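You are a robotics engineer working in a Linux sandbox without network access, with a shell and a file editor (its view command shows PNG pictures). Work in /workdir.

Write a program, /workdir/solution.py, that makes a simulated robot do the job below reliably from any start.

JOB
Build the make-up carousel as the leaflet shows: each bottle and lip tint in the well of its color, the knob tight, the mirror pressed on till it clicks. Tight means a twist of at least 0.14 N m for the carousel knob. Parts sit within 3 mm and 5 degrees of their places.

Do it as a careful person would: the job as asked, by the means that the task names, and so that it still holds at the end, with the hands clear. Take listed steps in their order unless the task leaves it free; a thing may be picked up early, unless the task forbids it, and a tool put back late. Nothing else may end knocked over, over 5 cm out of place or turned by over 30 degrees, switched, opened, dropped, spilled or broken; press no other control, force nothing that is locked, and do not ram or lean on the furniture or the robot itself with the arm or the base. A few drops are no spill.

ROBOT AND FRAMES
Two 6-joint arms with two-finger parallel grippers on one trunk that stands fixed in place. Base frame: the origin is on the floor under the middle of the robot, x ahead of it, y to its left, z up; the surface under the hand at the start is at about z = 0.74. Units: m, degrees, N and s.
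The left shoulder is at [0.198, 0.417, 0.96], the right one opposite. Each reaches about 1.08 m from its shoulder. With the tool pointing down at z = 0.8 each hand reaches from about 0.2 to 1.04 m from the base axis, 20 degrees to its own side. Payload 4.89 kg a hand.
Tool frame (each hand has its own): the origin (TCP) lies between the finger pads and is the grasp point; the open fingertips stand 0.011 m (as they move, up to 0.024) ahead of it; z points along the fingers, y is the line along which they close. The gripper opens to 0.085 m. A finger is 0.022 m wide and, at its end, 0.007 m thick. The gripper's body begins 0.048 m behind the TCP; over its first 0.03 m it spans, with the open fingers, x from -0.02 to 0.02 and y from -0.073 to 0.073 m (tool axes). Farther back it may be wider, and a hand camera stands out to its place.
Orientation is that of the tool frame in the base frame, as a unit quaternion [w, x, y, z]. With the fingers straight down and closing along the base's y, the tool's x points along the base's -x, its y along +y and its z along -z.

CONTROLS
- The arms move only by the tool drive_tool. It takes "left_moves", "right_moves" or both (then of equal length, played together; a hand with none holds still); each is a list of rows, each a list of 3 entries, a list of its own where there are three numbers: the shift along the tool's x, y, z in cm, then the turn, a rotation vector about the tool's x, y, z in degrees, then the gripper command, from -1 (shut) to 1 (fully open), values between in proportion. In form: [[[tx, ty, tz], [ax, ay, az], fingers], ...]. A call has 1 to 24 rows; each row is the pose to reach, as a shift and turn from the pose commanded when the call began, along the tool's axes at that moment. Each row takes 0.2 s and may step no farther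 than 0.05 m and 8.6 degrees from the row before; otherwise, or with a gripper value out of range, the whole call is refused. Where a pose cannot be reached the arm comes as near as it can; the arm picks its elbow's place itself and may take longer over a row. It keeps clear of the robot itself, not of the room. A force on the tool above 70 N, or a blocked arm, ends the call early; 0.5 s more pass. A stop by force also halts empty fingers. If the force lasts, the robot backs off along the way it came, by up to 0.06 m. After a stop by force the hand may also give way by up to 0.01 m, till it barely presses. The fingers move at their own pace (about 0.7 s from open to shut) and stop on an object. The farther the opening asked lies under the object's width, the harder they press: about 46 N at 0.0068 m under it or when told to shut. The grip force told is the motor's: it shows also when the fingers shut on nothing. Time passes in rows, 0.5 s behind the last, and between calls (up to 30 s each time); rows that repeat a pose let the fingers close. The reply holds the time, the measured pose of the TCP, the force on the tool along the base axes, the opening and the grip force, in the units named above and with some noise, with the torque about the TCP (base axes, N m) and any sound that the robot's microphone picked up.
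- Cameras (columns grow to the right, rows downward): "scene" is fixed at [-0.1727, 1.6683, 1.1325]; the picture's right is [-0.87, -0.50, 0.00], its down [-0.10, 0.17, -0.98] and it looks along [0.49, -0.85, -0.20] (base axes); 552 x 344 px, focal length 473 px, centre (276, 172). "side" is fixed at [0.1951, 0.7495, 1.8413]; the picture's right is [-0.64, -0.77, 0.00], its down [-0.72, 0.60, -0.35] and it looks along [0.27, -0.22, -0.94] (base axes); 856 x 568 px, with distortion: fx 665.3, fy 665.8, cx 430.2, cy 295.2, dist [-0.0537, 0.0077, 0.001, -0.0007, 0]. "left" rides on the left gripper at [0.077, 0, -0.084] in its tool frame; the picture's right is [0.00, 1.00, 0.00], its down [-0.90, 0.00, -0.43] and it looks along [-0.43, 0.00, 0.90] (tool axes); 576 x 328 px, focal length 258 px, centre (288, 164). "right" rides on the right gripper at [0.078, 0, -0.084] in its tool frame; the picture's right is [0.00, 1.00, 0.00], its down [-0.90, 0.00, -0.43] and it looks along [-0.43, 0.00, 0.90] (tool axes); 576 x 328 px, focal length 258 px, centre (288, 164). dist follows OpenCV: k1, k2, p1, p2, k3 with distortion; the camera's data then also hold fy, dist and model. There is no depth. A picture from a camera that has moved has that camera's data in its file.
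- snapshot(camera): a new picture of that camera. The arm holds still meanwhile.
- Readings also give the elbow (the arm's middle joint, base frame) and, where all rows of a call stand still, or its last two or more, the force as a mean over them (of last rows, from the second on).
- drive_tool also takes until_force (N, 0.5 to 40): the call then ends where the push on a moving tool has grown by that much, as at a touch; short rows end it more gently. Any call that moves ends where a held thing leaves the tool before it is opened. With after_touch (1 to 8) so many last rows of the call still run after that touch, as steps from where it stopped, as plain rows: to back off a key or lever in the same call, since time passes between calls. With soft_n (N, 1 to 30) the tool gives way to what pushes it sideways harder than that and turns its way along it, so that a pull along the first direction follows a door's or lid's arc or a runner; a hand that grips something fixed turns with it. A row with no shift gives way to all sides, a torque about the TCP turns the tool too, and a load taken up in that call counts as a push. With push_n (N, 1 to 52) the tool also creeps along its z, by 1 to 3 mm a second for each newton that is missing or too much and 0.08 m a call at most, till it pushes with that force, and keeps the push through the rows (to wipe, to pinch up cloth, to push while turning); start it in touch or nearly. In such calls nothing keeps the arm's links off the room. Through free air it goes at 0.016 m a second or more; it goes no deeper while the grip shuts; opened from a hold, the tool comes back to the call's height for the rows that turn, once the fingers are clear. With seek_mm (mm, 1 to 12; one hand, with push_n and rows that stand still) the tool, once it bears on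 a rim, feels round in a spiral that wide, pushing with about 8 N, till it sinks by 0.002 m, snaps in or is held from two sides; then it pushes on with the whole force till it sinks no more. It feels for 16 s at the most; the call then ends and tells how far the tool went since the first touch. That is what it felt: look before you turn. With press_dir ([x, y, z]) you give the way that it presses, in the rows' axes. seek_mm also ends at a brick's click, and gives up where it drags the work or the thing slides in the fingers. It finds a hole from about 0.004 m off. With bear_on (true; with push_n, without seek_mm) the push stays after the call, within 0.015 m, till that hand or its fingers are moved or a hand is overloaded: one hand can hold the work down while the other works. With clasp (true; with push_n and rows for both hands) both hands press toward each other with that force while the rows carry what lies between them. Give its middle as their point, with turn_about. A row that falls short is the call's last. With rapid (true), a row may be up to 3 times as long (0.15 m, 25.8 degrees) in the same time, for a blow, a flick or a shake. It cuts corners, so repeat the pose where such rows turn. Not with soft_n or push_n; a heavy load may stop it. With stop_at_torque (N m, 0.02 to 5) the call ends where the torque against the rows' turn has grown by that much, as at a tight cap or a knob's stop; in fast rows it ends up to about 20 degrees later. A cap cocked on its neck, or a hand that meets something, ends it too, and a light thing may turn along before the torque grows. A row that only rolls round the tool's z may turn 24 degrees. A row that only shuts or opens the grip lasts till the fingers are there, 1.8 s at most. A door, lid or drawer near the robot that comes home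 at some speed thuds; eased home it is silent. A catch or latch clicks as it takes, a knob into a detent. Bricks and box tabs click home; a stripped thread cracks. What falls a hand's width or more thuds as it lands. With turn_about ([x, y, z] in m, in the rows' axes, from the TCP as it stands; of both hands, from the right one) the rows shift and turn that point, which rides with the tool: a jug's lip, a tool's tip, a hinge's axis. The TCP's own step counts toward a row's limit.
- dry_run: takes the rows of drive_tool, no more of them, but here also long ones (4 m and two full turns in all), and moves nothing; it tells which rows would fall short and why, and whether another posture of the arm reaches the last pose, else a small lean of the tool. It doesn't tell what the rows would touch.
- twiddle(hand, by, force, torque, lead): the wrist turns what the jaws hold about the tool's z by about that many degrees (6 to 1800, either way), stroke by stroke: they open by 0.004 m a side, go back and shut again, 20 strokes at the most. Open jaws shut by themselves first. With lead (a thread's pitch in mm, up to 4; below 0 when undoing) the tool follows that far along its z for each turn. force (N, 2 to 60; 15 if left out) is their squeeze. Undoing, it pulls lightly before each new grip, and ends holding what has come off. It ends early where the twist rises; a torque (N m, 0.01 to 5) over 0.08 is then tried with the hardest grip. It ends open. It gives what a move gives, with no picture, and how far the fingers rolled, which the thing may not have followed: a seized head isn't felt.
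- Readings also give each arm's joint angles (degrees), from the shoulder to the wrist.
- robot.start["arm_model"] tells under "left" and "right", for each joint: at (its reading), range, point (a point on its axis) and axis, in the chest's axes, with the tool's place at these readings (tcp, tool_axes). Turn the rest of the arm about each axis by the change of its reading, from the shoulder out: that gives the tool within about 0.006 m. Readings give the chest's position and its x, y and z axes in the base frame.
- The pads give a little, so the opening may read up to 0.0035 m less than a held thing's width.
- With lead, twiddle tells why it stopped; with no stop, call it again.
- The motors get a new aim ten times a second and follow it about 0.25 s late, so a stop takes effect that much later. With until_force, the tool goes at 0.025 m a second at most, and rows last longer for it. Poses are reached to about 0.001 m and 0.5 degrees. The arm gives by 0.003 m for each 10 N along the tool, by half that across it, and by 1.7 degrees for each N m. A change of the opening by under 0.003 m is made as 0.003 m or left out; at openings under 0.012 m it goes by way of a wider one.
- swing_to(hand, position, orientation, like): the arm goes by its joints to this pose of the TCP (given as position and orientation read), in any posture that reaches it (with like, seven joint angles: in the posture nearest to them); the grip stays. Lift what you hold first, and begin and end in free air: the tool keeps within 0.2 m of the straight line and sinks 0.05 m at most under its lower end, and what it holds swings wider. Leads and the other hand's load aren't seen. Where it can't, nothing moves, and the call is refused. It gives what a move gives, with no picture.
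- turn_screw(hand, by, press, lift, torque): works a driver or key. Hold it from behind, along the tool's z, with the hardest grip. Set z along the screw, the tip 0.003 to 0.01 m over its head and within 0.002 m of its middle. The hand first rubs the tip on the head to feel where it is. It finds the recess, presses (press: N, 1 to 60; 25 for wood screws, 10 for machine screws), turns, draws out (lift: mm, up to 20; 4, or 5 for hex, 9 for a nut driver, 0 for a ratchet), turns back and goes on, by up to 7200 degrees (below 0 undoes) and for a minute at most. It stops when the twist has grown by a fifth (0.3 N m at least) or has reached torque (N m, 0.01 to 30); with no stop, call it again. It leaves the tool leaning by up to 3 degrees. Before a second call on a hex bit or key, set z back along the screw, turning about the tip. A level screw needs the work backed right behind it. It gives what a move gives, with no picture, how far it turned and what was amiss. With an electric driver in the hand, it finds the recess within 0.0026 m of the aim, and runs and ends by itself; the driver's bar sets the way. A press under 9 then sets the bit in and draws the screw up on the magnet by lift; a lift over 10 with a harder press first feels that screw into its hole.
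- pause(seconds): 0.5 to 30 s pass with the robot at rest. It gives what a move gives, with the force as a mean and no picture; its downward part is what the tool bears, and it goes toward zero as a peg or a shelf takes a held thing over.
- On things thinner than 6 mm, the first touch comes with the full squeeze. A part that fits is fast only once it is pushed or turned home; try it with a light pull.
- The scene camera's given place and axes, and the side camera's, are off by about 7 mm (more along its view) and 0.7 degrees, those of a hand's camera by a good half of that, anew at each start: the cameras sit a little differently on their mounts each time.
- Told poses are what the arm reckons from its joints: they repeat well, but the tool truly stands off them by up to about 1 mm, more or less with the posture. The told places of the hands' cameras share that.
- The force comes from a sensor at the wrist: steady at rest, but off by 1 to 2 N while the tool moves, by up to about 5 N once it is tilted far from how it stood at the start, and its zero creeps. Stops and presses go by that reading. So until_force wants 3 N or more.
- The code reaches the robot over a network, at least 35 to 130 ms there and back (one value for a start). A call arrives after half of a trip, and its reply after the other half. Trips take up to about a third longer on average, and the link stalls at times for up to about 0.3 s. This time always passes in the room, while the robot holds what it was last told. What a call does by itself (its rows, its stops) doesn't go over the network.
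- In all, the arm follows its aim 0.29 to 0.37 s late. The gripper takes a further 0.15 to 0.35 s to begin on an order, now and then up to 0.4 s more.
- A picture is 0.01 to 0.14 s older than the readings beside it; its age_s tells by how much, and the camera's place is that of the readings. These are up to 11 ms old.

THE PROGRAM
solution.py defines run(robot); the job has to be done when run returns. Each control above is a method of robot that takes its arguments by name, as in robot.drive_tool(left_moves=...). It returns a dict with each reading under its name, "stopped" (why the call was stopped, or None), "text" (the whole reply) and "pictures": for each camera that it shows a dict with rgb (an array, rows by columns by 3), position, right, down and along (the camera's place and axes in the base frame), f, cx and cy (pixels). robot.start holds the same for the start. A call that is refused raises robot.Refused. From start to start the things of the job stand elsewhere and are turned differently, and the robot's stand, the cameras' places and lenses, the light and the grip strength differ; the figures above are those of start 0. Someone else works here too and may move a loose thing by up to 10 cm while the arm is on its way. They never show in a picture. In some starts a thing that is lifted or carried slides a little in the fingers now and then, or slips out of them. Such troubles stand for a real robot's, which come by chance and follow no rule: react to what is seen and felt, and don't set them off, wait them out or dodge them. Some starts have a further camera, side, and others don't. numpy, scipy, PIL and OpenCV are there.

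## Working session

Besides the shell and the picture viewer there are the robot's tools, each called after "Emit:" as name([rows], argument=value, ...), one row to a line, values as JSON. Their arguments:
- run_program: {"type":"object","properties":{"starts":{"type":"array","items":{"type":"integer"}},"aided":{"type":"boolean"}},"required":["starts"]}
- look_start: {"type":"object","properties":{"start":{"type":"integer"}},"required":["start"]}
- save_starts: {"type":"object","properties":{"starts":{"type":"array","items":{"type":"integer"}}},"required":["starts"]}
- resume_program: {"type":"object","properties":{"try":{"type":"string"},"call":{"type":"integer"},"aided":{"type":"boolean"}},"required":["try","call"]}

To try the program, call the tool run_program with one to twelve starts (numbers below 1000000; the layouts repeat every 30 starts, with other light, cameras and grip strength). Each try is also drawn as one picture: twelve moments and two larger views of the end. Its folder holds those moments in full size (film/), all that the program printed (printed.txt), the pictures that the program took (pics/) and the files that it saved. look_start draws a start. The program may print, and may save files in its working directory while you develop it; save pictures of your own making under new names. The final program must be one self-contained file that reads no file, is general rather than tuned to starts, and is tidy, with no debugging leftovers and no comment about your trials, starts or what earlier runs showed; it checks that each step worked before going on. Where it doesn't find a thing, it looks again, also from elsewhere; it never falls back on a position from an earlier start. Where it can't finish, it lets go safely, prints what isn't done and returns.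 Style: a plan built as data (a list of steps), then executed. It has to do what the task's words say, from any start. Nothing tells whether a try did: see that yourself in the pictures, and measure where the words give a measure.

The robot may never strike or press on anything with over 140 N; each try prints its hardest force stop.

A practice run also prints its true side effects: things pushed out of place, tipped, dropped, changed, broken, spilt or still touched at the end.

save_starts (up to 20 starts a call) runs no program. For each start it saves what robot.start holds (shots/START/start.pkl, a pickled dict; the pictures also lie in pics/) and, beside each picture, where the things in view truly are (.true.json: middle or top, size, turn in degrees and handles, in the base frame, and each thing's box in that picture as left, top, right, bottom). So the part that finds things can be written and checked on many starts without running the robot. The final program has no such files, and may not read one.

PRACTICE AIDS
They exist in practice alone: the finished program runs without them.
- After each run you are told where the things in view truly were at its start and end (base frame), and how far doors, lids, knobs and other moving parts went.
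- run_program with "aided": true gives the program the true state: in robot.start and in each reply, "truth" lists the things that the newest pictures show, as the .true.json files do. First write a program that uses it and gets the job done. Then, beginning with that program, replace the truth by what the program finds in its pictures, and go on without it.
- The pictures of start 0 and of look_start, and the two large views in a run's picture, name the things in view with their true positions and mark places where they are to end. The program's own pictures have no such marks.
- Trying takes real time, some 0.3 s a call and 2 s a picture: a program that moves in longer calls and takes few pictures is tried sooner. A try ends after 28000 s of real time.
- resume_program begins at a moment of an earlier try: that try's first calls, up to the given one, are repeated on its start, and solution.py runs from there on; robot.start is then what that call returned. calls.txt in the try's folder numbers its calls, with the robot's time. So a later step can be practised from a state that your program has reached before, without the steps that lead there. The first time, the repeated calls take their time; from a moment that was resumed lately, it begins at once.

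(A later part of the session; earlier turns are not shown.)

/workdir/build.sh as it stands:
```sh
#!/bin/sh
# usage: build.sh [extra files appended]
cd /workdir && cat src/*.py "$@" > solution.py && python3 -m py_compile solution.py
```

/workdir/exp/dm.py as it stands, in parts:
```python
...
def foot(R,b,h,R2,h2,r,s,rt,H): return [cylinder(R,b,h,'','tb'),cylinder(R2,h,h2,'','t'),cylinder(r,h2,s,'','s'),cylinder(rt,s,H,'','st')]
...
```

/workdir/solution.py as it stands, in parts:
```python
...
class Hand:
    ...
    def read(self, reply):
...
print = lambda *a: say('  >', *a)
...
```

Emit:
run_program(starts=[140,141,142,143,144,145,146,147,148,149], aided=true)

```text
start 140: the program ran to its end; ended at 1540 s after 941 calls; force stops 0; side effects: none; picture: runs/049_start140/film.png
truly, at the start (base frame, m): carousel foot middle [0.774, 0.018, 0.829], turned -135.0 degrees; turntable bearing middle [0.532, 0.069, 0.751], turned 6.0 degrees; large carousel tier middle [0.95, 0.174, 0.765], turned -135.0 degrees; carousel divider middle [0.509, -0.205, 0.773], turned -135.0 degrees; carousel divider middle [0.535, -0.231, 0.773], turned -135.0 degrees; carousel divider middle [0.56, -0.256, 0.773], turned -135.0 degrees; carousel divider middle [0.585, -0.281, 0.773], turned -135.0 degrees; red nail lacquer middle [0.604, -0.013, 0.779], turned 115.0 degrees; teal nail lacquer middle [0.856, 0.343, 0.779], turned 34.0 degrees; yellow nail lacquer middle [0.641, 0.059, 0.779], turned -16.0 degrees; blue nail lacquer middle [0.909, 0.369, 0.779], turned 116.0 degrees; carousel spacer middle [0.466, -0.029, 0.771], turned -117.0 degrees; small carousel tier middle [0.677, -0.125, 0.767], turned -59.0 degrees; pink lip tint middle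 [0.473, -0.084, 0.781], turned -147.0 degrees; orange lip tint middle [0.653, 0.111, 0.781], turned -72.0 degrees; purple lip tint middle [0.605, 0.121, 0.781], turned 116.0 degrees
truly, at the end (base frame, m): carousel foot middle [0.774, 0.018, 0.829], turned -135.0 degrees; turntable bearing middle [0.774, 0.018, 0.772], turned 37.0 degrees; large carousel tier middle [0.773, 0.018, 0.794], turned -133.0 degrees; carousel divider middle [0.734, -0.024, 0.807], turned -133.0 degrees; carousel divider middle [0.815, -0.021, 0.807], turned 137.0 degrees; carousel divider middle [0.812, 0.059, 0.807], turned 47.0 degrees; carousel divider middle [0.731, 0.057, 0.807], turned -43.0 degrees; red nail lacquer middle [0.776, -0.048, 0.813], turned 117.0 degrees; teal nail lacquer middle [0.838, 0.02, 0.813], turned 22.0 degrees; yellow nail lacquer middle [0.771, 0.083, 0.813], turned -29.0 degrees; blue nail lacquer middle [0.708, 0.016, 0.813], turned 87.0 degrees; carousel spacer middle [0.774, 0.018, 0.834], turned -82.0 degrees; small carousel tier middle [0.774, 0.018, 0.876], turned -134.0 degrees; pink lip tint middle [0.747, -0.009, 0.895], turned -72.0 degrees; orange lip tint middle [0.801, -0.009, 0.895], turned -85.0 degrees; purple lip tint middle [0.801, 0.045, 0.895], turned 162.0 degrees
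19 CPs ['Trying again: the bearing is no longer where it was.']

start 141: the program ran to its end; ended at 1579 s after 988 calls; force stops 0; side effects: none; picture: runs/049_start141/film.png
truly, at the start (base frame, m): carousel foot middle [0.809, -0.088, 0.829], turned -135.0 degrees; turntable bearing middle [0.802, 0.11, 0.752], turned -135.0 degrees; large carousel tier middle [1.027, 0.127, 0.765], turned -39.0 degrees; carousel divider middle [0.544, -0.311, 0.773], turned -135.0 degrees; carousel divider middle [0.57, -0.337, 0.773], turned -135.0 degrees; carousel divider middle [0.595, -0.362, 0.773], turned -135.0 degrees; carousel divider middle [0.621, -0.387, 0.773], turned -135.0 degrees; red nail lacquer middle [0.581, -0.059, 0.779], turned -60.0 degrees; teal nail lacquer middle [0.908, 0.27, 0.779], turned 174.0 degrees; yellow nail lacquer middle [0.647, -0.141, 0.779], turned -131.0 degrees; blue nail lacquer middle [0.911, 0.192, 0.779], turned -135.0 degrees; carousel spacer middle [0.629, 0.014, 0.771], turned -35.0 degrees; small carousel tier middle [0.711, -0.276, 0.767], turned 36.0 degrees; pink lip tint middle [0.701, -0.153, 0.781], turned 94.0 degrees; orange lip tint middle [0.749, 0.132, 0.781], turned -169.0 degrees; purple lip tint middle [0.732, 0.062, 0.781], turned 71.0 degrees
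truly, at the end (base frame, m): carousel foot middle [0.808, -0.087, 0.829], turned -136.0 degrees; turntable bearing middle [0.808, -0.087, 0.772], turned -166.0 degrees; large carousel tier middle [0.808, -0.087, 0.794], turned -43.0 degrees; carousel divider middle [0.851, -0.125, 0.807], turned -43.0 degrees; carousel divider middle [0.847, -0.046, 0.807], turned 47.0 degrees; carousel divider middle [0.767, -0.048, 0.807], turned 137.0 degrees; carousel divider middle [0.77, -0.128, 0.807], turned -134.0 degrees; red nail lacquer middle [0.873, -0.085, 0.813], turned -59.0 degrees; teal nail lacquer middle [0.806, -0.023, 0.813], turned 145.0 degrees; yellow nail lacquer middle [0.744, -0.09, 0.813], turned -119.0 degrees; blue nail lacquer middle [0.81, -0.152, 0.813], turned 66.0 degrees; carousel spacer middle [0.808, -0.087, 0.834], turned -6.0 degrees; small carousel tier middle [0.808, -0.087, 0.876], turned -43.0 degrees; pink lip tint middle [0.836, -0.113, 0.895], turned 81.0 degrees; orange lip tint middle [0.835, -0.06, 0.895], turned -137.0 degrees; purple lip tint middle [0.78, -0.061, 0.895], turned 58.0 degrees
19 CPs ['Trying again: the yellow bottle has slipped out of the fingers.', 'Trying again: the blue bottle has slipped out of the fingers.']

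start 142: the program ran to its end; ended at 1307 s after 834 calls; force stops 0; side effects: none; picture: runs/049_start142/film.png
truly, at the start (base frame, m): carousel foot middle [0.809, 0.035, 0.829], turned 37.0 degrees; turntable bearing middle [0.734, 0.259, 0.752], turned -144.0 degrees; large carousel tier middle [0.986, 0.209, 0.765], turned -135.0 degrees; carousel divider middle [0.544, -0.17, 0.773], turned -135.0 degrees; carousel divider middle [0.57, -0.195, 0.773], turned -135.0 degrees; carousel divider middle [0.595, -0.221, 0.773], turned -135.0 degrees; carousel divider middle [0.621, -0.246, 0.773], turned -135.0 degrees; red nail lacquer middle [0.68, 0.145, 0.779], turned 129.0 degrees; teal nail lacquer middle [0.855, 0.298, 0.779], turned -135.0 degrees; yellow nail lacquer middle [0.544, 0.046, 0.779], turned -123.0 degrees; blue nail lacquer middle [0.967, 0.389, 0.779], turned 119.0 degrees; carousel spacer middle [0.64, 0.009, 0.771], turned 69.0 degrees; small carousel tier middle [0.7, -0.117, 0.767], turned 115.0 degrees; pink lip tint middle [0.493, -0.022, 0.781], turned 157.0 degrees; orange lip tint middle [0.646, 0.23, 0.749], turned -134.0 degrees; purple lip tint middle [0.435, -0.073, 0.781], turned 129.0 degrees
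truly, at the end (base frame, m): carousel foot middle [0.808, 0.035, 0.829], turned 37.0 degrees; turntable bearing middle [0.808, 0.035, 0.772], turned -143.0 degrees; large carousel tier middle [0.808, 0.036, 0.794], turned -134.0 degrees; carousel divider middle [0.768, -0.005, 0.807], turned -134.0 degrees; carousel divider middle [0.849, -0.004, 0.807], turned 136.0 degrees; carousel divider middle [0.848, 0.077, 0.807], turned 46.0 degrees; carousel divider middle [0.768, 0.075, 0.807], turned -45.0 degrees; red nail lacquer middle [0.809, -0.03, 0.813], turned 113.0 degrees; teal nail lacquer middle [0.873, 0.036, 0.813], turned -150.0 degrees; yellow nail lacquer middle [0.808, 0.1, 0.813], turned -122.0 degrees; blue nail lacquer middle [0.743, 0.035, 0.813], turned 105.0 degrees; carousel spacer middle [0.808, 0.036, 0.834], turned 101.0 degrees; small carousel tier middle [0.808, 0.036, 0.876], turned -134.0 degrees; pink lip tint middle [0.782, 0.009, 0.895], turned -141.0 degrees; orange lip tint middle [0.835, 0.01, 0.895], turned 30.0 degrees; purple lip tint middle [0.835, 0.063, 0.895], turned -142.0 degrees
19 CPs ['Trying again: the large tier is no longer where it was.']

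start 143: the program ran to its end; ended at 1454 s after 906 calls; force stops 0; side effects: none; picture: runs/049_start143/film.png
truly, at the start (base frame, m): carousel foot middle [0.809, -0.017, 0.829], turned -135.0 degrees; turntable bearing middle [0.822, 0.211, 0.752], turned 106.0 degrees; large carousel tier middle [0.986, 0.139, 0.765], turned -135.0 degrees; carousel divider middle [0.544, -0.24, 0.773], turned -135.0 degrees; carousel divider middle [0.57, -0.266, 0.773], turned -135.0 degrees; carousel divider middle [0.595, -0.291, 0.773], turned -135.0 degrees; carousel divider middle [0.621, -0.317, 0.773], turned -135.0 degrees; red nail lacquer middle [0.641, 0.009, 0.779], turned -15.0 degrees; teal nail lacquer middle [0.878, 0.329, 0.779], turned 173.0 degrees; yellow nail lacquer middle [0.523, -0.055, 0.779], turned -103.0 degrees; blue nail lacquer middle [0.998, 0.305, 0.779], turned 148.0 degrees; carousel spacer middle [0.456, -0.095, 0.771], turned 22.0 degrees; small carousel tier middle [0.717, -0.18, 0.767], turned -135.0 degrees; pink lip tint middle [0.618, -0.03, 0.781], turned 113.0 degrees; orange lip tint middle [0.578, -0.099, 0.781], turned -50.0 degrees; purple lip tint middle [0.715, 0.056, 0.781], turned -153.0 degrees
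truly, at the end (base frame, m): carousel foot middle [0.809, -0.017, 0.829], turned -135.0 degrees; turntable bearing middle [0.809, -0.017, 0.772], turned 98.0 degrees; large carousel tier middle [0.809, -0.017, 0.794], turned -135.0 degrees; carousel divider middle [0.769, -0.057, 0.807], turned -135.0 degrees; carousel divider middle [0.849, -0.057, 0.807], turned 135.0 degrees; carousel divider middle [0.849, 0.023, 0.807], turned -135.0 degrees; carousel divider middle [0.769, 0.023, 0.807], turned 135.0 degrees; red nail lacquer middle [0.808, -0.082, 0.813], turned -30.0 degrees; teal nail lacquer middle [0.874, -0.017, 0.813], turned 154.0 degrees; yellow nail lacquer middle [0.809, 0.048, 0.813], turned -103.0 degrees; blue nail lacquer middle [0.743, -0.017, 0.813], turned 119.0 degrees; carousel spacer middle [0.809, -0.017, 0.834], turned 54.0 degrees; small carousel tier middle [0.809, -0.017, 0.876], turned -133.0 degrees; pink lip tint middle [0.783, -0.045, 0.895], turned 174.0 degrees; orange lip tint middle [0.837, -0.042, 0.895], turned -63.0 degrees; purple lip tint middle [0.834, 0.011, 0.895], turned -106.0 degrees
19 CPs ['Trying again: the divider has slipped out of the fingers.']

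start 144: the program ran to its end; ended at 1300 s after 849 calls; force stops 0; side effects: none; picture: runs/049_start144/film.png
truly, at the start (base frame, m): carousel foot middle [0.484, 0.56, 0.829], turned -90.0 degrees; turntable bearing middle [0.294, 0.698, 0.752], turned 12.0 degrees; large carousel tier middle [0.499, 0.795, 0.765], turned -90.0 degrees; carousel divider middle [0.455, 0.215, 0.773], turned -90.0 degrees; carousel divider middle [0.491, 0.215, 0.773], turned -90.0 degrees; carousel divider middle [0.527, 0.215, 0.773], turned -90.0 degrees; carousel divider middle [0.563, 0.215, 0.773], turned -90.0 degrees; red nail lacquer middle [0.321, 0.446, 0.779], turned 18.0 degrees; teal nail lacquer middle [0.286, 0.791, 0.779], turned -43.0 degrees; yellow nail lacquer middle [0.303, 0.547, 0.779], turned -49.0 degrees; blue nail lacquer middle [0.373, 0.892, 0.779], turned -104.0 degrees; carousel spacer middle [0.243, 0.62, 0.752], turned -84.0 degrees; small carousel tier middle [0.516, 0.392, 0.767], turned 20.0 degrees; pink lip tint middle [0.357, 0.359, 0.781], turned 10.0 degrees; orange lip tint middle [0.363, 0.583, 0.781], turned -80.0 degrees; purple lip tint middle [0.395, 0.399, 0.781], turned 112.0 degrees
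truly, at the end (base frame, m): carousel foot middle [0.484, 0.56, 0.829], turned -90.0 degrees; turntable bearing middle [0.484, 0.559, 0.772], turned -33.0 degrees; large carousel tier middle [0.484, 0.559, 0.794], turned -89.0 degrees; carousel divider middle [0.486, 0.503, 0.807], turned 91.0 degrees; carousel divider middle [0.541, 0.56, 0.807], turned 1.0 degrees; carousel divider middle [0.484, 0.616, 0.807], turned -89.0 degrees; carousel divider middle [0.428, 0.558, 0.807], turned 1.0 degrees; red nail lacquer middle [0.531, 0.513, 0.813], turned 35.0 degrees; teal nail lacquer middle [0.53, 0.606, 0.813], turned -88.0 degrees; yellow nail lacquer middle [0.437, 0.604, 0.813], turned -48.0 degrees; blue nail lacquer middle [0.439, 0.512, 0.813], turned -147.0 degrees; carousel spacer middle [0.484, 0.559, 0.834], turned -156.0 degrees; small carousel tier middle [0.485, 0.56, 0.876], turned -90.0 degrees; pink lip tint middle [0.485, 0.522, 0.895], turned 70.0 degrees; orange lip tint middle [0.523, 0.56, 0.895], turned -80.0 degrees; purple lip tint middle [0.485, 0.597, 0.895], turned 172.0 degrees
19 CPs []

start 145: the program ran to its end; ended at 1619 s after 893 calls; force stops 0; side effects: none; picture: runs/049_start145/film.png
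truly, at the start (base frame, m): carousel foot middle [0.434, 0.46, 0.829], turned -90.0 degrees; turntable bearing middle [0.245, 0.551, 0.752], turned 137.0 degrees; large carousel tier middle [0.449, 0.695, 0.765], turned -90.0 degrees; carousel divider middle [0.405, 0.115, 0.773], turned -90.0 degrees; carousel divider middle [0.441, 0.115, 0.773], turned -90.0 degrees; carousel divider middle [0.477, 0.115, 0.773], turned -90.0 degrees; carousel divider middle [0.513, 0.115, 0.773], turned -90.0 degrees; red nail lacquer middle [0.409, 0.302, 0.779], turned 143.0 degrees; teal nail lacquer middle [0.26, 0.691, 0.779], turned 67.0 degrees; yellow nail lacquer middle [0.3, 0.427, 0.779], turned 155.0 degrees; blue nail lacquer middle [0.329, 0.775, 0.779], turned 4.0 degrees; carousel spacer middle [0.413, 0.213, 0.771], turned 75.0 degrees; small carousel tier middle [0.498, 0.248, 0.767], turned 90.0 degrees; pink lip tint middle [0.245, 0.306, 0.781], turned 42.0 degrees; orange lip tint middle [0.327, 0.321, 0.781], turned 161.0 degrees; purple lip tint middle [0.257, 0.412, 0.781], turned -104.0 degrees
truly, at the end (base frame, m): carousel foot middle [0.434, 0.46, 0.829], turned -90.0 degrees; turntable bearing middle [0.435, 0.46, 0.772], turned 144.0 degrees; large carousel tier middle [0.434, 0.46, 0.794], turned -90.0 degrees; carousel divider middle [0.434, 0.403, 0.807], turned 90.0 degrees; carousel divider middle [0.491, 0.46, 0.807], turned 0.0 degrees; carousel divider middle [0.434, 0.517, 0.807], turned -90.0 degrees; carousel divider middle [0.377, 0.46, 0.807], turned 0.0 degrees; red nail lacquer middle [0.48, 0.414, 0.813], turned 156.0 degrees; teal nail lacquer middle [0.48, 0.506, 0.813], turned 20.0 degrees; yellow nail lacquer middle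 [0.388, 0.506, 0.813], turned 170.0 degrees; blue nail lacquer middle [0.388, 0.414, 0.813], turned -42.0 degrees; carousel spacer middle [0.434, 0.46, 0.834], turned -165.0 degrees; small carousel tier middle [0.434, 0.46, 0.876], turned -88.0 degrees; pink lip tint middle [0.435, 0.421, 0.895], turned 14.0 degrees; orange lip tint middle [0.473, 0.461, 0.895], turned 162.0 degrees; purple lip tint middle [0.434, 0.498, 0.895], turned -27.0 degrees
19 CPs []

start 146: the program ran to its end; ended at 1451 s after 890 calls; force stops 0; side effects: none; picture: runs/049_start146/film.png
truly, at the start (base frame, m): carousel foot middle [0.774, -0.052, 0.829], turned -135.0 degrees; turntable bearing middle [0.767, 0.146, 0.752], turned -135.0 degrees; large carousel tier middle [0.95, 0.103, 0.765], turned -135.0 degrees; carousel divider middle [0.509, -0.276, 0.773], turned -135.0 degrees; carousel divider middle [0.535, -0.301, 0.773], turned -135.0 degrees; carousel divider middle [0.56, -0.327, 0.773], turned -135.0 degrees; carousel divider middle [0.585, -0.352, 0.773], turned -135.0 degrees; red nail lacquer middle [0.704, 0.076, 0.779], turned 73.0 degrees; teal nail lacquer middle [0.839, 0.269, 0.779], turned -51.0 degrees; yellow nail lacquer middle [0.493, -0.11, 0.779], turned -83.0 degrees; blue nail lacquer middle [0.955, 0.285, 0.779], turned 62.0 degrees; carousel spacer middle [0.59, 0.014, 0.771], turned -60.0 degrees; small carousel tier middle [0.646, -0.238, 0.767], turned -39.0 degrees; pink lip tint middle [0.51, -0.062, 0.781], turned 70.0 degrees; orange lip tint middle [0.653, -0.007, 0.781], turned -41.0 degrees; purple lip tint middle [0.53, -0.196, 0.781], turned 124.0 degrees
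truly, at the end (base frame, m): carousel foot middle [0.774, -0.053, 0.829], turned -135.0 degrees; turntable bearing middle [0.774, -0.052, 0.772], turned -142.0 degrees; large carousel tier middle [0.774, -0.052, 0.794], turned -135.0 degrees; carousel divider middle [0.734, -0.092, 0.807], turned 45.0 degrees; carousel divider middle [0.813, -0.092, 0.807], turned -45.0 degrees; carousel divider middle [0.814, -0.012, 0.807], turned -135.0 degrees; carousel divider middle [0.734, -0.012, 0.807], turned 135.0 degrees; red nail lacquer middle [0.774, -0.118, 0.813], turned 43.0 degrees; teal nail lacquer middle [0.839, -0.052, 0.813], turned -80.0 degrees; yellow nail lacquer middle [0.774, 0.013, 0.813], turned -68.0 degrees; blue nail lacquer middle [0.708, -0.052, 0.813], turned 31.0 degrees; carousel spacer middle [0.774, -0.053, 0.834], turned -30.0 degrees; small carousel tier middle [0.774, -0.053, 0.876], turned -135.0 degrees; pink lip tint middle [0.746, -0.08, 0.895], turned 130.0 degrees; orange lip tint middle [0.8, -0.08, 0.895], turned -41.0 degrees; purple lip tint middle [0.8, -0.026, 0.895], turned -146.0 degrees
19 CPs ['Trying again: the fingers have missed the large tier.']

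start 147: the program ran to its end; ended at 1437 s after 866 calls; force stops 0; side effects: none; picture: runs/049_start147/film.png
truly, at the start (base frame, m): carousel foot middle [0.435, 0.517, 0.829], turned -89.0 degrees; turntable bearing middle [0.229, 0.618, 0.751], turned -12.0 degrees; large carousel tier middle [0.447, 0.752, 0.765], turned -89.0 degrees; carousel divider middle [0.41, 0.172, 0.773], turned -89.0 degrees; carousel divider middle [0.446, 0.172, 0.773], turned -89.0 degrees; carousel divider middle [0.482, 0.172, 0.773], turned -89.0 degrees; carousel divider middle [0.518, 0.173, 0.773], turned -89.0 degrees; red nail lacquer middle [0.25, 0.389, 0.779], turned 92.0 degrees; teal nail lacquer middle [0.235, 0.722, 0.779], turned -174.0 degrees; yellow nail lacquer middle [0.254, 0.306, 0.779], turned 39.0 degrees; blue nail lacquer middle [0.3, 0.802, 0.779], turned 62.0 degrees; carousel spacer middle [0.24, 0.204, 0.771], turned 74.0 degrees; small carousel tier middle [0.487, 0.338, 0.767], turned -89.0 degrees; pink lip tint middle [0.264, 0.149, 0.781], turned -55.0 degrees; orange lip tint middle [0.238, 0.565, 0.781], turned -101.0 degrees; purple lip tint middle [0.402, 0.255, 0.781], turned 19.0 degrees
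truly, at the end (base frame, m): carousel foot middle [0.434, 0.517, 0.829], turned -89.0 degrees; turntable bearing middle [0.434, 0.517, 0.772], turned -11.0 degrees; large carousel tier middle [0.434, 0.517, 0.794], turned -89.0 degrees; carousel divider middle [0.435, 0.46, 0.807], turned 91.0 degrees; carousel divider middle [0.491, 0.519, 0.807], turned 1.0 degrees; carousel divider middle [0.432, 0.574, 0.807], turned -89.0 degrees; carousel divider middle [0.377, 0.516, 0.807], turned 1.0 degrees; red nail lacquer middle [0.481, 0.473, 0.813], turned 136.0 degrees; teal nail lacquer middle [0.48, 0.564, 0.813], turned 142.0 degrees; yellow nail lacquer middle [0.388, 0.562, 0.813], turned 115.0 degrees; blue nail lacquer middle [0.389, 0.471, 0.813], turned 17.0 degrees; carousel spacer middle [0.435, 0.517, 0.834], turned 69.0 degrees; small carousel tier middle [0.434, 0.517, 0.876], turned -89.0 degrees; pink lip tint middle [0.435, 0.479, 0.895], turned 51.0 degrees; orange lip tint middle [0.472, 0.518, 0.895], turned -115.0 degrees; purple lip tint middle [0.433, 0.555, 0.895], turned 94.0 degrees
19 CPs []

start 148: the program ran to its end; ended at 1266 s after 815 calls; force stops 0; side effects: none; picture: runs/049_start148/film.png
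truly, at the start (base frame, m): carousel foot middle [0.761, 0.026, 0.829], turned -109.0 degrees; turntable bearing middle [0.747, 0.283, 0.751], turned 71.0 degrees; large carousel tier middle [0.956, 0.183, 0.765], turned -135.0 degrees; carousel divider middle [0.516, -0.198, 0.773], turned -135.0 degrees; carousel divider middle [0.542, -0.223, 0.773], turned -135.0 degrees; carousel divider middle [0.567, -0.249, 0.773], turned -135.0 degrees; carousel divider middle [0.593, -0.274, 0.773], turned -135.0 degrees; red nail lacquer middle [0.617, -0.027, 0.779], turned 174.0 degrees; teal nail lacquer middle [0.832, 0.346, 0.779], turned -84.0 degrees; yellow nail lacquer middle [0.663, 0.191, 0.779], turned -27.0 degrees; blue nail lacquer middle [0.907, 0.309, 0.779], turned 41.0 degrees; carousel spacer middle [0.466, -0.058, 0.771], turned 97.0 degrees; small carousel tier middle [0.689, -0.137, 0.767], turned -135.0 degrees; pink lip tint middle [0.522, 0.018, 0.781], turned 152.0 degrees; orange lip tint middle [0.62, 0.137, 0.781], turned 176.0 degrees; purple lip tint middle [0.596, 0.098, 0.781], turned -110.0 degrees
truly, at the end (base frame, m): carousel foot middle [0.761, 0.026, 0.829], turned -109.0 degrees; turntable bearing middle [0.761, 0.026, 0.772], turned 129.0 degrees; large carousel tier middle [0.76, 0.025, 0.794], turned -134.0 degrees; carousel divider middle [0.72, -0.016, 0.807], turned -134.0 degrees; carousel divider middle [0.801, -0.014, 0.807], turned 136.0 degrees; carousel divider middle [0.799, 0.066, 0.807], turned 46.0 degrees; carousel divider middle [0.719, 0.065, 0.807], turned -44.0 degrees; red nail lacquer middle [0.761, -0.04, 0.813], turned 174.0 degrees; teal nail lacquer middle [0.825, 0.026, 0.813], turned -97.0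 degrees; yellow nail lacquer middle [0.759, 0.09, 0.813], turned -41.0 degrees; blue nail lacquer middle [0.695, 0.025, 0.813], turned 13.0 degrees; carousel spacer middle [0.76, 0.025, 0.834], turned 142.0 degrees; small carousel tier middle [0.761, 0.025, 0.876], turned -134.0 degrees; pink lip tint middle [0.734, -0.002, 0.895], turned -148.0 degrees; orange lip tint middle [0.788, -0.002, 0.895], turned 132.0 degrees; purple lip tint middle [0.787, 0.052, 0.895], turned -64.0 degrees
19 CPs []

start 149: the program ran to its end; ended at 1285 s after 818 calls; force stops 0; side effects: none; picture: runs/049_start149/film.png
truly, at the start (base frame, m): carousel foot middle [0.758, 0.102, 0.829], turned 119.0 degrees; turntable bearing middle [0.717, 0.308, 0.752], turned 51.0 degrees; large carousel tier middle [0.95, 0.245, 0.765], turned -135.0 degrees; carousel divider middle [0.509, -0.134, 0.773], turned -135.0 degrees; carousel divider middle [0.535, -0.16, 0.773], turned -135.0 degrees; carousel divider middle [0.56, -0.185, 0.773], turned -135.0 degrees; carousel divider middle [0.585, -0.211, 0.773], turned -135.0 degrees; red nail lacquer middle [0.56, -0.052, 0.779], turned 99.0 degrees; teal nail lacquer middle [0.808, 0.328, 0.779], turned 111.0 degrees; yellow nail lacquer middle [0.554, 0.123, 0.779], turned -77.0 degrees; blue nail lacquer middle [0.945, 0.425, 0.779], turned -71.0 degrees; carousel spacer middle [0.651, 0.241, 0.771], turned -45.0 degrees; small carousel tier middle [0.667, -0.093, 0.767], turned 138.0 degrees; pink lip tint middle [0.514, 0.083, 0.781], turned -104.0 degrees; orange lip tint middle [0.608, 0.191, 0.781], turned -40.0 degrees; purple lip tint middle [0.6, 0.059, 0.781], turned -84.0 degrees
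truly, at the end (base frame, m): carousel foot middle [0.758, 0.102, 0.829], turned 119.0 degrees; turntable bearing middle [0.758, 0.102, 0.772], turned 36.0 degrees; large carousel tier middle [0.758, 0.102, 0.794], turned -134.0 degrees; carousel divider middle [0.719, 0.061, 0.807], turned -134.0 degrees; carousel divider middle [0.799, 0.063, 0.807], turned 136.0 degrees; carousel divider middle [0.798, 0.144, 0.807], turned 46.0 degrees; carousel divider middle [0.717, 0.141, 0.807], turned 136.0 degrees; red nail lacquer middle [0.76, 0.037, 0.813], turned 101.0 degrees; teal nail lacquer middle [0.823, 0.103, 0.813], turned 96.0 degrees; yellow nail lacquer middle [0.756, 0.167, 0.813], turned -97.0 degrees; blue nail lacquer middle [0.693, 0.101, 0.813], turned -100.0 degrees; carousel spacer middle [0.758, 0.102, 0.834], turned -66.0 degrees; small carousel tier middle [0.758, 0.102, 0.876], turned -134.0 degrees; pink lip tint middle [0.732, 0.075, 0.895], turned -44.0 degrees; orange lip tint middle [0.785, 0.076, 0.895], turned -53.0 degrees; purple lip tint middle [0.784, 0.129, 0.895], turned -23.0 degrees
19 CPs []
```

```bash
cd /workdir && cat > sm <<'E'
#!/bin/sh
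# usage: sm RUN -> one-line summary per try
for d in /workdir/runs/${1}_*; do f=$d/log.txt
echo "${d##*start}: $(grep -c 'has clicked' $f)clk $(grep -o 'tight at [0-9.]*' $f) gauges[$(awk '/^CP/{k=$2} /> gauge/{printf "%s ", k}' $f)] takes $(grep -c '^  take' $f) $(grep '> carousel' $f | cut -c13-150 | sed 's/, /,/g; s/-0\.0\b/0/g; s/\b0\.0\b/0/g' | sed 's/foot.*\]$//' | head -1)"
done
E
chmod +x sm; ./sm 049; ls runs/049_start140
```

```text
140: 1clk tight at 0.23 gauges[2 ] takes 20  
141: 1clk tight at 0.24 gauges[] takes 23  
142: 1clk tight at 0.24 gauges[] takes 21  
143: 1clk tight at 0.21 gauges[4 7 13 18 ] takes 21  
144: 1clk tight at 0.23 gauges[] takes 20  
145: 1clk tight at 0.22 gauges[16 ] takes 22  
146: 1clk tight at 0.23 gauges[18 ] takes 21  
147: 1clk tight at 0.23 gauges[] takes 21  
148: 1clk tight at 0.22 gauges[] takes 20  
149: 1clk tight at 0.22 gauges[10 ] takes 20  
calls.txt
cp00.pkl
cp01.pkl
cp02.pkl
cp03.pkl
cp04.pkl
cp05.pkl
cp06.pkl
cp07.pkl
cp08.pkl
cp09.pkl
cp10.pkl
cp11.pkl
cp12.pkl
cp13.pkl
cp14.pkl
cp15.pkl
cp16.pkl
cp17.pkl
cp18.pkl
film
film.png
log.txt
pics
printed.txt
solution.py
st
start.pkl
```

```bash
cd /workdir && grep -h '> carousel' runs/049_*/log.txt | sed 's/, /,/g; s/-0\.0\b/0/g; s/\b0\.0\b/0/g' | cut -c13-150; grep -n "missed the large" -B14 -A8 runs/049_start146/log.txt | cut -c1-150; ls runs/049_start140/film
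```

```text
 foot [0.23,-0.14,0] [0,0,-0.3] large [0.23,-0.14,0.63] [0,0,-0.2] small [0.23,-0.14,0.69] [0,0,-0.4]
 foot [-0.09,0.06,0] [0,0,-0.5] large [-0.09,0.06,-0.1] [0,0,-0.4] small [-0.09,0.06,-0.24] [0,0,-0.4]
 foot [-0.86,0.31,0] [0,0,-0.1] large [-0.86,0.31,0.01] [0,0,-0.3] small [-0.86,0.31,-0.53] [0,0,-0.2]
 foot [0.16,0.11,0] [0,0,-0.4] large [0.16,0.11,0.72] [0,0,-0.3] small [0.16,0.11,0.96] [0,0,-0.4]
 foot [0.21,0.06,0] [0,0,-0.2] large [0.21,0.06,0.36] [0,0,0] small [0.21,0.06,-0.25] [0,0,-0.2]
 foot [0.38,-0.41,0] [0,0,-0.5] large [0.38,-0.41,0.75] [0,0,-0.2] small [0.38,-0.41,0.62] [0,0,-0.6]
 foot [0.31,0.94,0] [0,0,-0.2] large [0.31,0.94,0.72] [0,0,0] small [0.31,0.94,0.38] [0,0,-0.1]
 foot [-0.37,-0.12,0] [0,0,-0.5] large [-0.37,-0.12,0.6] [0,0,-0.3] small [-0.37,-0.12,0.55] [0,0,-0.7]
 foot [0.32,-0.38,0] [0,0,0.1] large [0.32,-0.38,0.5] [0,0,0] small [0.32,-0.38,0.57] [0,0,0]
 foot [0.24,0.08,0] [0,0,-0.1] large [0.24,0.08,0.53] [0,0,-0.1] small [0.24,0.08,0.49] [0,0,-0.1]
32-    #110 drive {'until_force': np.float64(27.099999999999998)} z=802.1 F=[-1.9, 1.0, 29.2] w=16.0 | 
33-    #111 drive {'until_force': np.float64(22.7)} z=802.1 F=[-2.9, 1.5, 34.4] w=16.0 | 
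34-    #112 drive {'until_force': np.float64(17.5)} z=802.0 F=[-3.7, 1.5, 39.6] w=16.0 | 
35-    #113 drive {'until_force': np.float64(12.299999999999997)} z=801.9 F=[-4.6, 2.1, 44.7] w=16.0 | 
36-    #114 drive {'until_force': np.float64(7.199999999999996)} z=801.9 F=[-5.6, 2.6, 49.7] w=16.0 | 
37-  > pressed h=-0.0 left=3.0 tw=-0.01
38-  host foot 0.82 [-0.1, -0.01, 0.04] [0.0, 0.0, -0.0]
39-  > seated bearing 0.52 [-0.0, 0.3, -0.2] t0.0 drop 0.0 clicks 0
40-    #125 pause {'seconds': 0.5} z=973.3 F=[0.1, 0.2, -0.5] w=59.5 | 
41-CP 1 call 125 t=199 cpu=99 pic=33 large tier
42-  take #127 large tier left c15 lean 38 world 38/37 tip [-3.0, 6.0, 19.0] gap 6
43-  seen large tier 0.84 [-0.18, 0.02, 0.02] [0.1, 0.0, -0.0] t0
44-    #134 drive {'until_force': 7.0} z=788.1 F=[-0.6, -0.6, -0.2] w=37.5 | 
45-  seen large tier 0.65 [-0.01, 0.0, 0.01] [0.0, 0.0, 0.0] t0
46:  ! take the fingers have missed the large tier
47:  > Trying again: the fingers have missed the large tier.
48-  take #150 large tier left c14 lean 38 world 38/37 tip [-3.0, 3.0, 17.0] gap 6
49-  seen large tier 0.80 [0.13, 0.01, 0.5] [0.0, 0.0, -0.0] t0
50-    #157 drive {'until_force': 7.0} z=785.4 F=[-0.9, -0.4, -0.2] w=36.7 | 
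51-  seen large tier 0.79 [-0.02, 0.02, 0.0] [-0.0, 0.0, 0.0] t0
52-  load p45 0.73 [-0.29, 0.26, -0.04] [-0.0, -0.1, 0.1] w26.0 TRUE [-1.0, -1.0, -1.0] t0/0
53-  load p48 0.68 [-0.08, -0.02, 0.07] [0.0, -0.0, -0.0] w26.0 TRUE [-0.0, 0.0, -0.0] t0/0
54-  host foot 0.86 [0.09, -0.04, 0.36] [0.0, -0.0, -0.0]
55-    #173 drive {'until_force': 5.0} z=947.8 F=[-0.9, -0.7, -2.2] w=26.0 | 
00_0s.png
01_47s.png
02_111s.png
03_195s.png
04_285s.png
05_398s.png
06_496s.png
07_685s.png
08_942s.png
09_1163s.png
10_1359s.png
11_1540s.png
```

View /workdir/runs/049_start141/film.png

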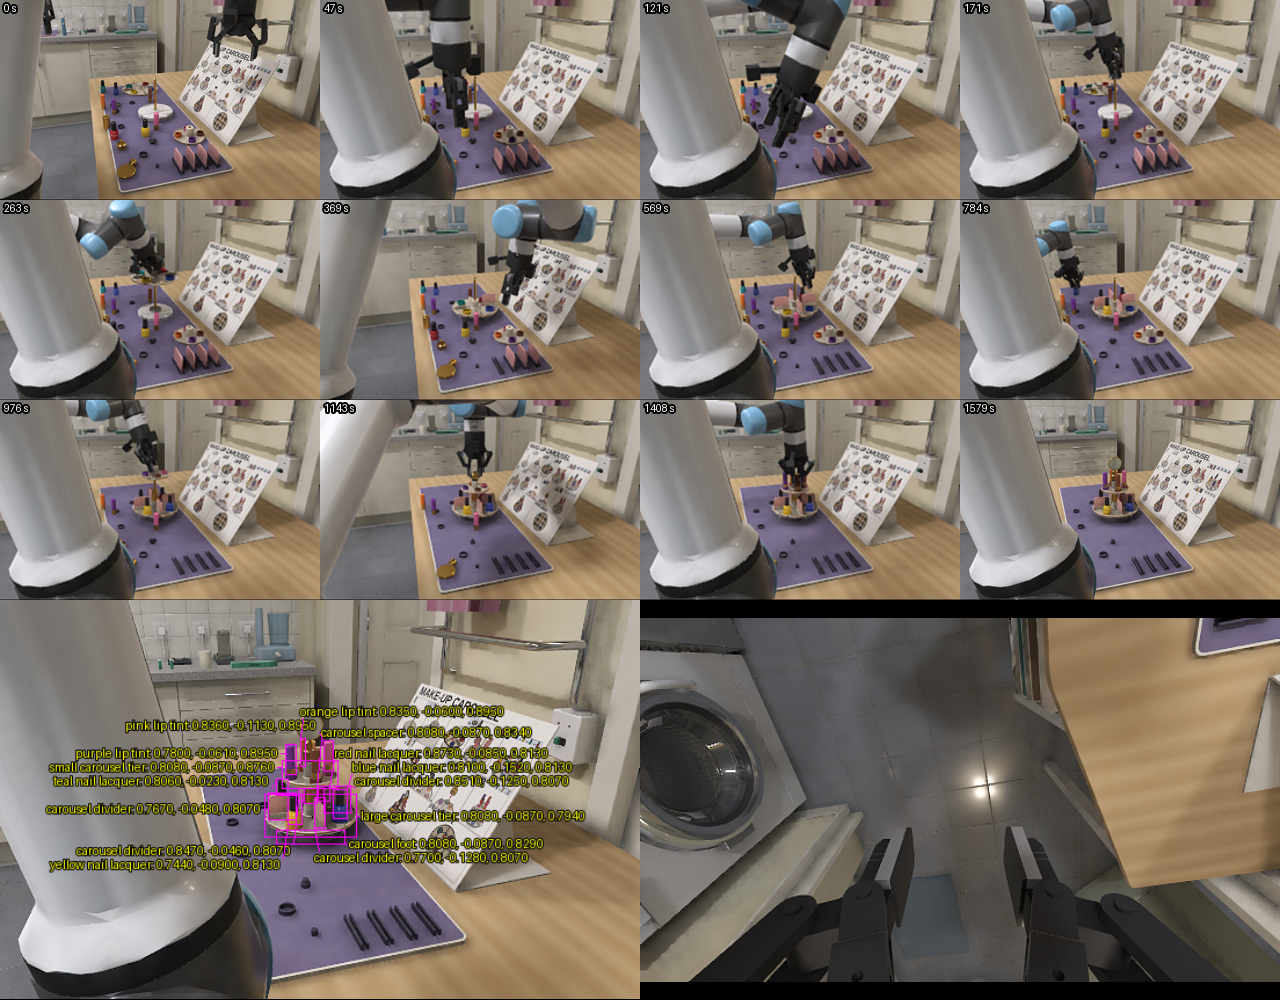

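```bash
cd /workdir && ./build.sh && python3 - <<'E'
import ast,re,collections
src=open('solution.py').read(); tree=ast.parse(src)
words=collections.Counter(re.findall(r'[A-Za-z_]\w*',src))
loads=collections.Counter()
for n in ast.walk(tree):
    if isinstance(n,ast.Name) and isinstance(n.ctx,ast.Load): loads[n.id]+=1
    if isinstance(n,ast.Attribute) and isinstance(n.ctx,ast.Load): loads[n.attr]+=1
for n in ast.walk(tree):
    if isinstance(n,(ast.FunctionDef,ast.ClassDef)) and not loads[n.name] and not n.name.startswith('__'): print('def',n.name)
    if isinstance(n,ast.Attribute) and isinstance(n.ctx,ast.Store) and not loads[n.attr]: print('attr',n.attr)
    if isinstance(n,(ast.Import,ast.ImportFrom)):
        for a in n.names:
            if not loads[(a.asname or a.name).split('.')[0]]: print('import',a.name)
for n in tree.body:
    if isinstance(n,ast.Assign):
        for t in ast.walk(n):
            if isinstance(t,ast.Name) and isinstance(t.ctx,ast.Store) and not loads[t.id]: print('const',t.id)
for f in ast.walk(tree):
    if isinstance(f,ast.FunctionDef):
        ld={n.id for n in ast.walk(f) if isinstance(n,ast.Name) and isinstance(n.ctx,ast.Load)}
        for n in ast.walk(f):
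            if isinstance(n,ast.Name) and isinstance(n.ctx,ast.Store) and n.id not in ld and n.id!='_': print('local',f.name,n.id)
        for a in f.args.args:
            if a.arg not in ld and a.arg!='self': print('arg',f.name,a.arg)
L=src.split('\n'); print(len(L),'lines; >120:',sum(len(l)>120 for l in L),'max',max(map(len,L)))
print([l.strip() for l in L if 'print(' in l or 'open(' in l])
E
head -24 solution.py; grep -n "^ *#" solution.py | grep -v -- "-----" | cut -c1-150
```

```text
def run
def align
def press
def screw
2647 lines; >120: 15 max 136
['print(f"The {self.step.kind} is tight at {twist:.2f} N m.")', 'print(f"Looking again: {setback}.")', 'print(f"Trying again: {setback}.")', 'print("The carousel is built, and the mirror has clicked.")', 'print(f"Stopping: {trouble}. Not done: {\', \'.join(step.kind for step in to_do)}.")']
import collections
import contextlib
import functools
import itertools
import math
from dataclasses import dataclass, replace

import cv2
import numpy as np
from scipy import ndimage
from scipy.spatial import KDTree
from scipy.spatial.transform import Rotation

# ---------------------------------------------------------------------------
# Frames and solids
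# ---------------------------------------------------------------------------

MM = 0.001
UP = np.array([0.0, 0.0, 1.0])
BOX_CORNERS = np.array(list(itertools.product((-1.0, 1.0), repeat=3)))
RIM_POINTS = np.array([[np.cos(a), np.sin(a), z] for a in np.arange(20) * np.pi / 10 for z in (-1, 1)])


def unit(vector):
15:# Frames and solids
224:# The parts of the kit. Each frame stands in the middle of the part's underside.
322:# Parts that come on a stand, with the height at which they rest on it.
351:# The gripper's shape and the arm's kinematics
410:    # Beyond the upper end of the wrist's yaw the open fingers would touch the arm.
446:# Pictures, and fitting a part's edges to them
456:# Each paint against the tray, in logarithms: the corners of its patch of hues (red and blue
457:# over green), the spread about that patch, and its range of brightness.
781:# What the program knows of the table
919:# Moving a hand
925:# How far a load's way may bend aside so that it stays low.
928:# The shares of a thing's edges from which on a picture tells of it, and is worth taking.
930:# Steps for a second look: how far aside, back and up.
1236:# Finding the tray and the parts in pictures
1242:# About how high over a large part's underside a thing that has fallen onto it comes to lie.
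1527:# Choosing how to take a part so that it can also be put in its place
1532:# A hold narrower than this is one on flat faces.
1535:# The gap beside each open finger, and what it costs.
1801:# Looking over the table
1808:# A load's freedom in a fit: in mm along and in degrees about the pads' level axis, their line of closing, and up.
1811:# Places ahead of the robot at which to look for the tray.
1813:# Looks at the tray: where, in shares of its half sizes, from how far, and the tool's lean.
1818:# Looks at one place: the change of heading, the tool's lean and the distance.
2119:# Taking parts and putting them in their places
2616:# The job, in the leaflet's order
```

```bash
cd /workdir && awk 'length>120{print FILENAME":"FNR": "$0}' src/*.py
```

```text
src/b_parts.py:83:                    cylinder(12, 15.7, 19.2, "gold"), cylinder(5, 19.2, 29, "gold", "ts"), rim(4.2, 0)], 0.0295, tilts=(0, 22, 90, 127)),
src/d_fit.py:48:     values = cv2.remap(image, grid.reshape(-1, *grid.shape[-2:]), None, cv2.INTER_LINEAR, borderMode=cv2.BORDER_REPLICATE)
src/g_hand.py:41:     return [pose.moved(aside * abs(np.sin(angle)) ** 0.7) for pose, angle in zip(path, np.linspace(0, np.pi, len(path)))]
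src/g_hand.py:121:         """Pushes down to the goal or till the push reaches the limit, eases off, and tells how far above it the hand is.
src/g_hand.py:202:                        np.linalg.norm(points[..., None, :] - self.partner.bulk_at_rest, axis=-1).min((-1, -2)) - 0.24], 0)
src/i_grasp.py:47:                *[across(2 * MIRROR_RADIUS, 2.5, MIRROR_CENTRE, 0.5 * abs(twist), twist) for twist in range(-60, 61, 20)]],
src/i_grasp.py:235:         for least, index, hold, start, end, extra in sorted(self.choices(landings, suits), key=lambda choice: choice[0]):
src/i_grasp.py:254:             if cost < np.inf and not self.hand.shuns(tool) and self.scene.is_above_ground(gripper_solids(opening), tool):
src/j_look.py:102:         """Fits the way a camera sits on its hand from several depths and keeps the best, unless a large part has moved."""
src/j_look.py:226:         """A part that was let go that high over its seat, as pictures show it: from here, and in doubt from close by."""
src/j_look.py:243:         """Looks for a part that does not show on its seat; one that was felt there and is nowhere else counts as seated."""
src/j_look.py:262:         turned = [Thing(deck.kind, deck.pose @ Pose(R=turn(z=spin))) for spin in (spins if deck.shape.symmetry else [0])]
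src/j_look.py:267:         """Finds the carousel, near its last place unless it shows clearly better elsewhere, and how its tiers are turned."""
src/k_work.py:175:             hand.drive([start.turned(turn(z=angle), tier.pose.p) for angle in np.linspace(0, reach, 10)[1:]], until_force=4.0)
src/k_work.py:329:                 options += filter(None, [Planner(hand, thing, without).transfer([step.landing(self.scene)], step.suits)])
```

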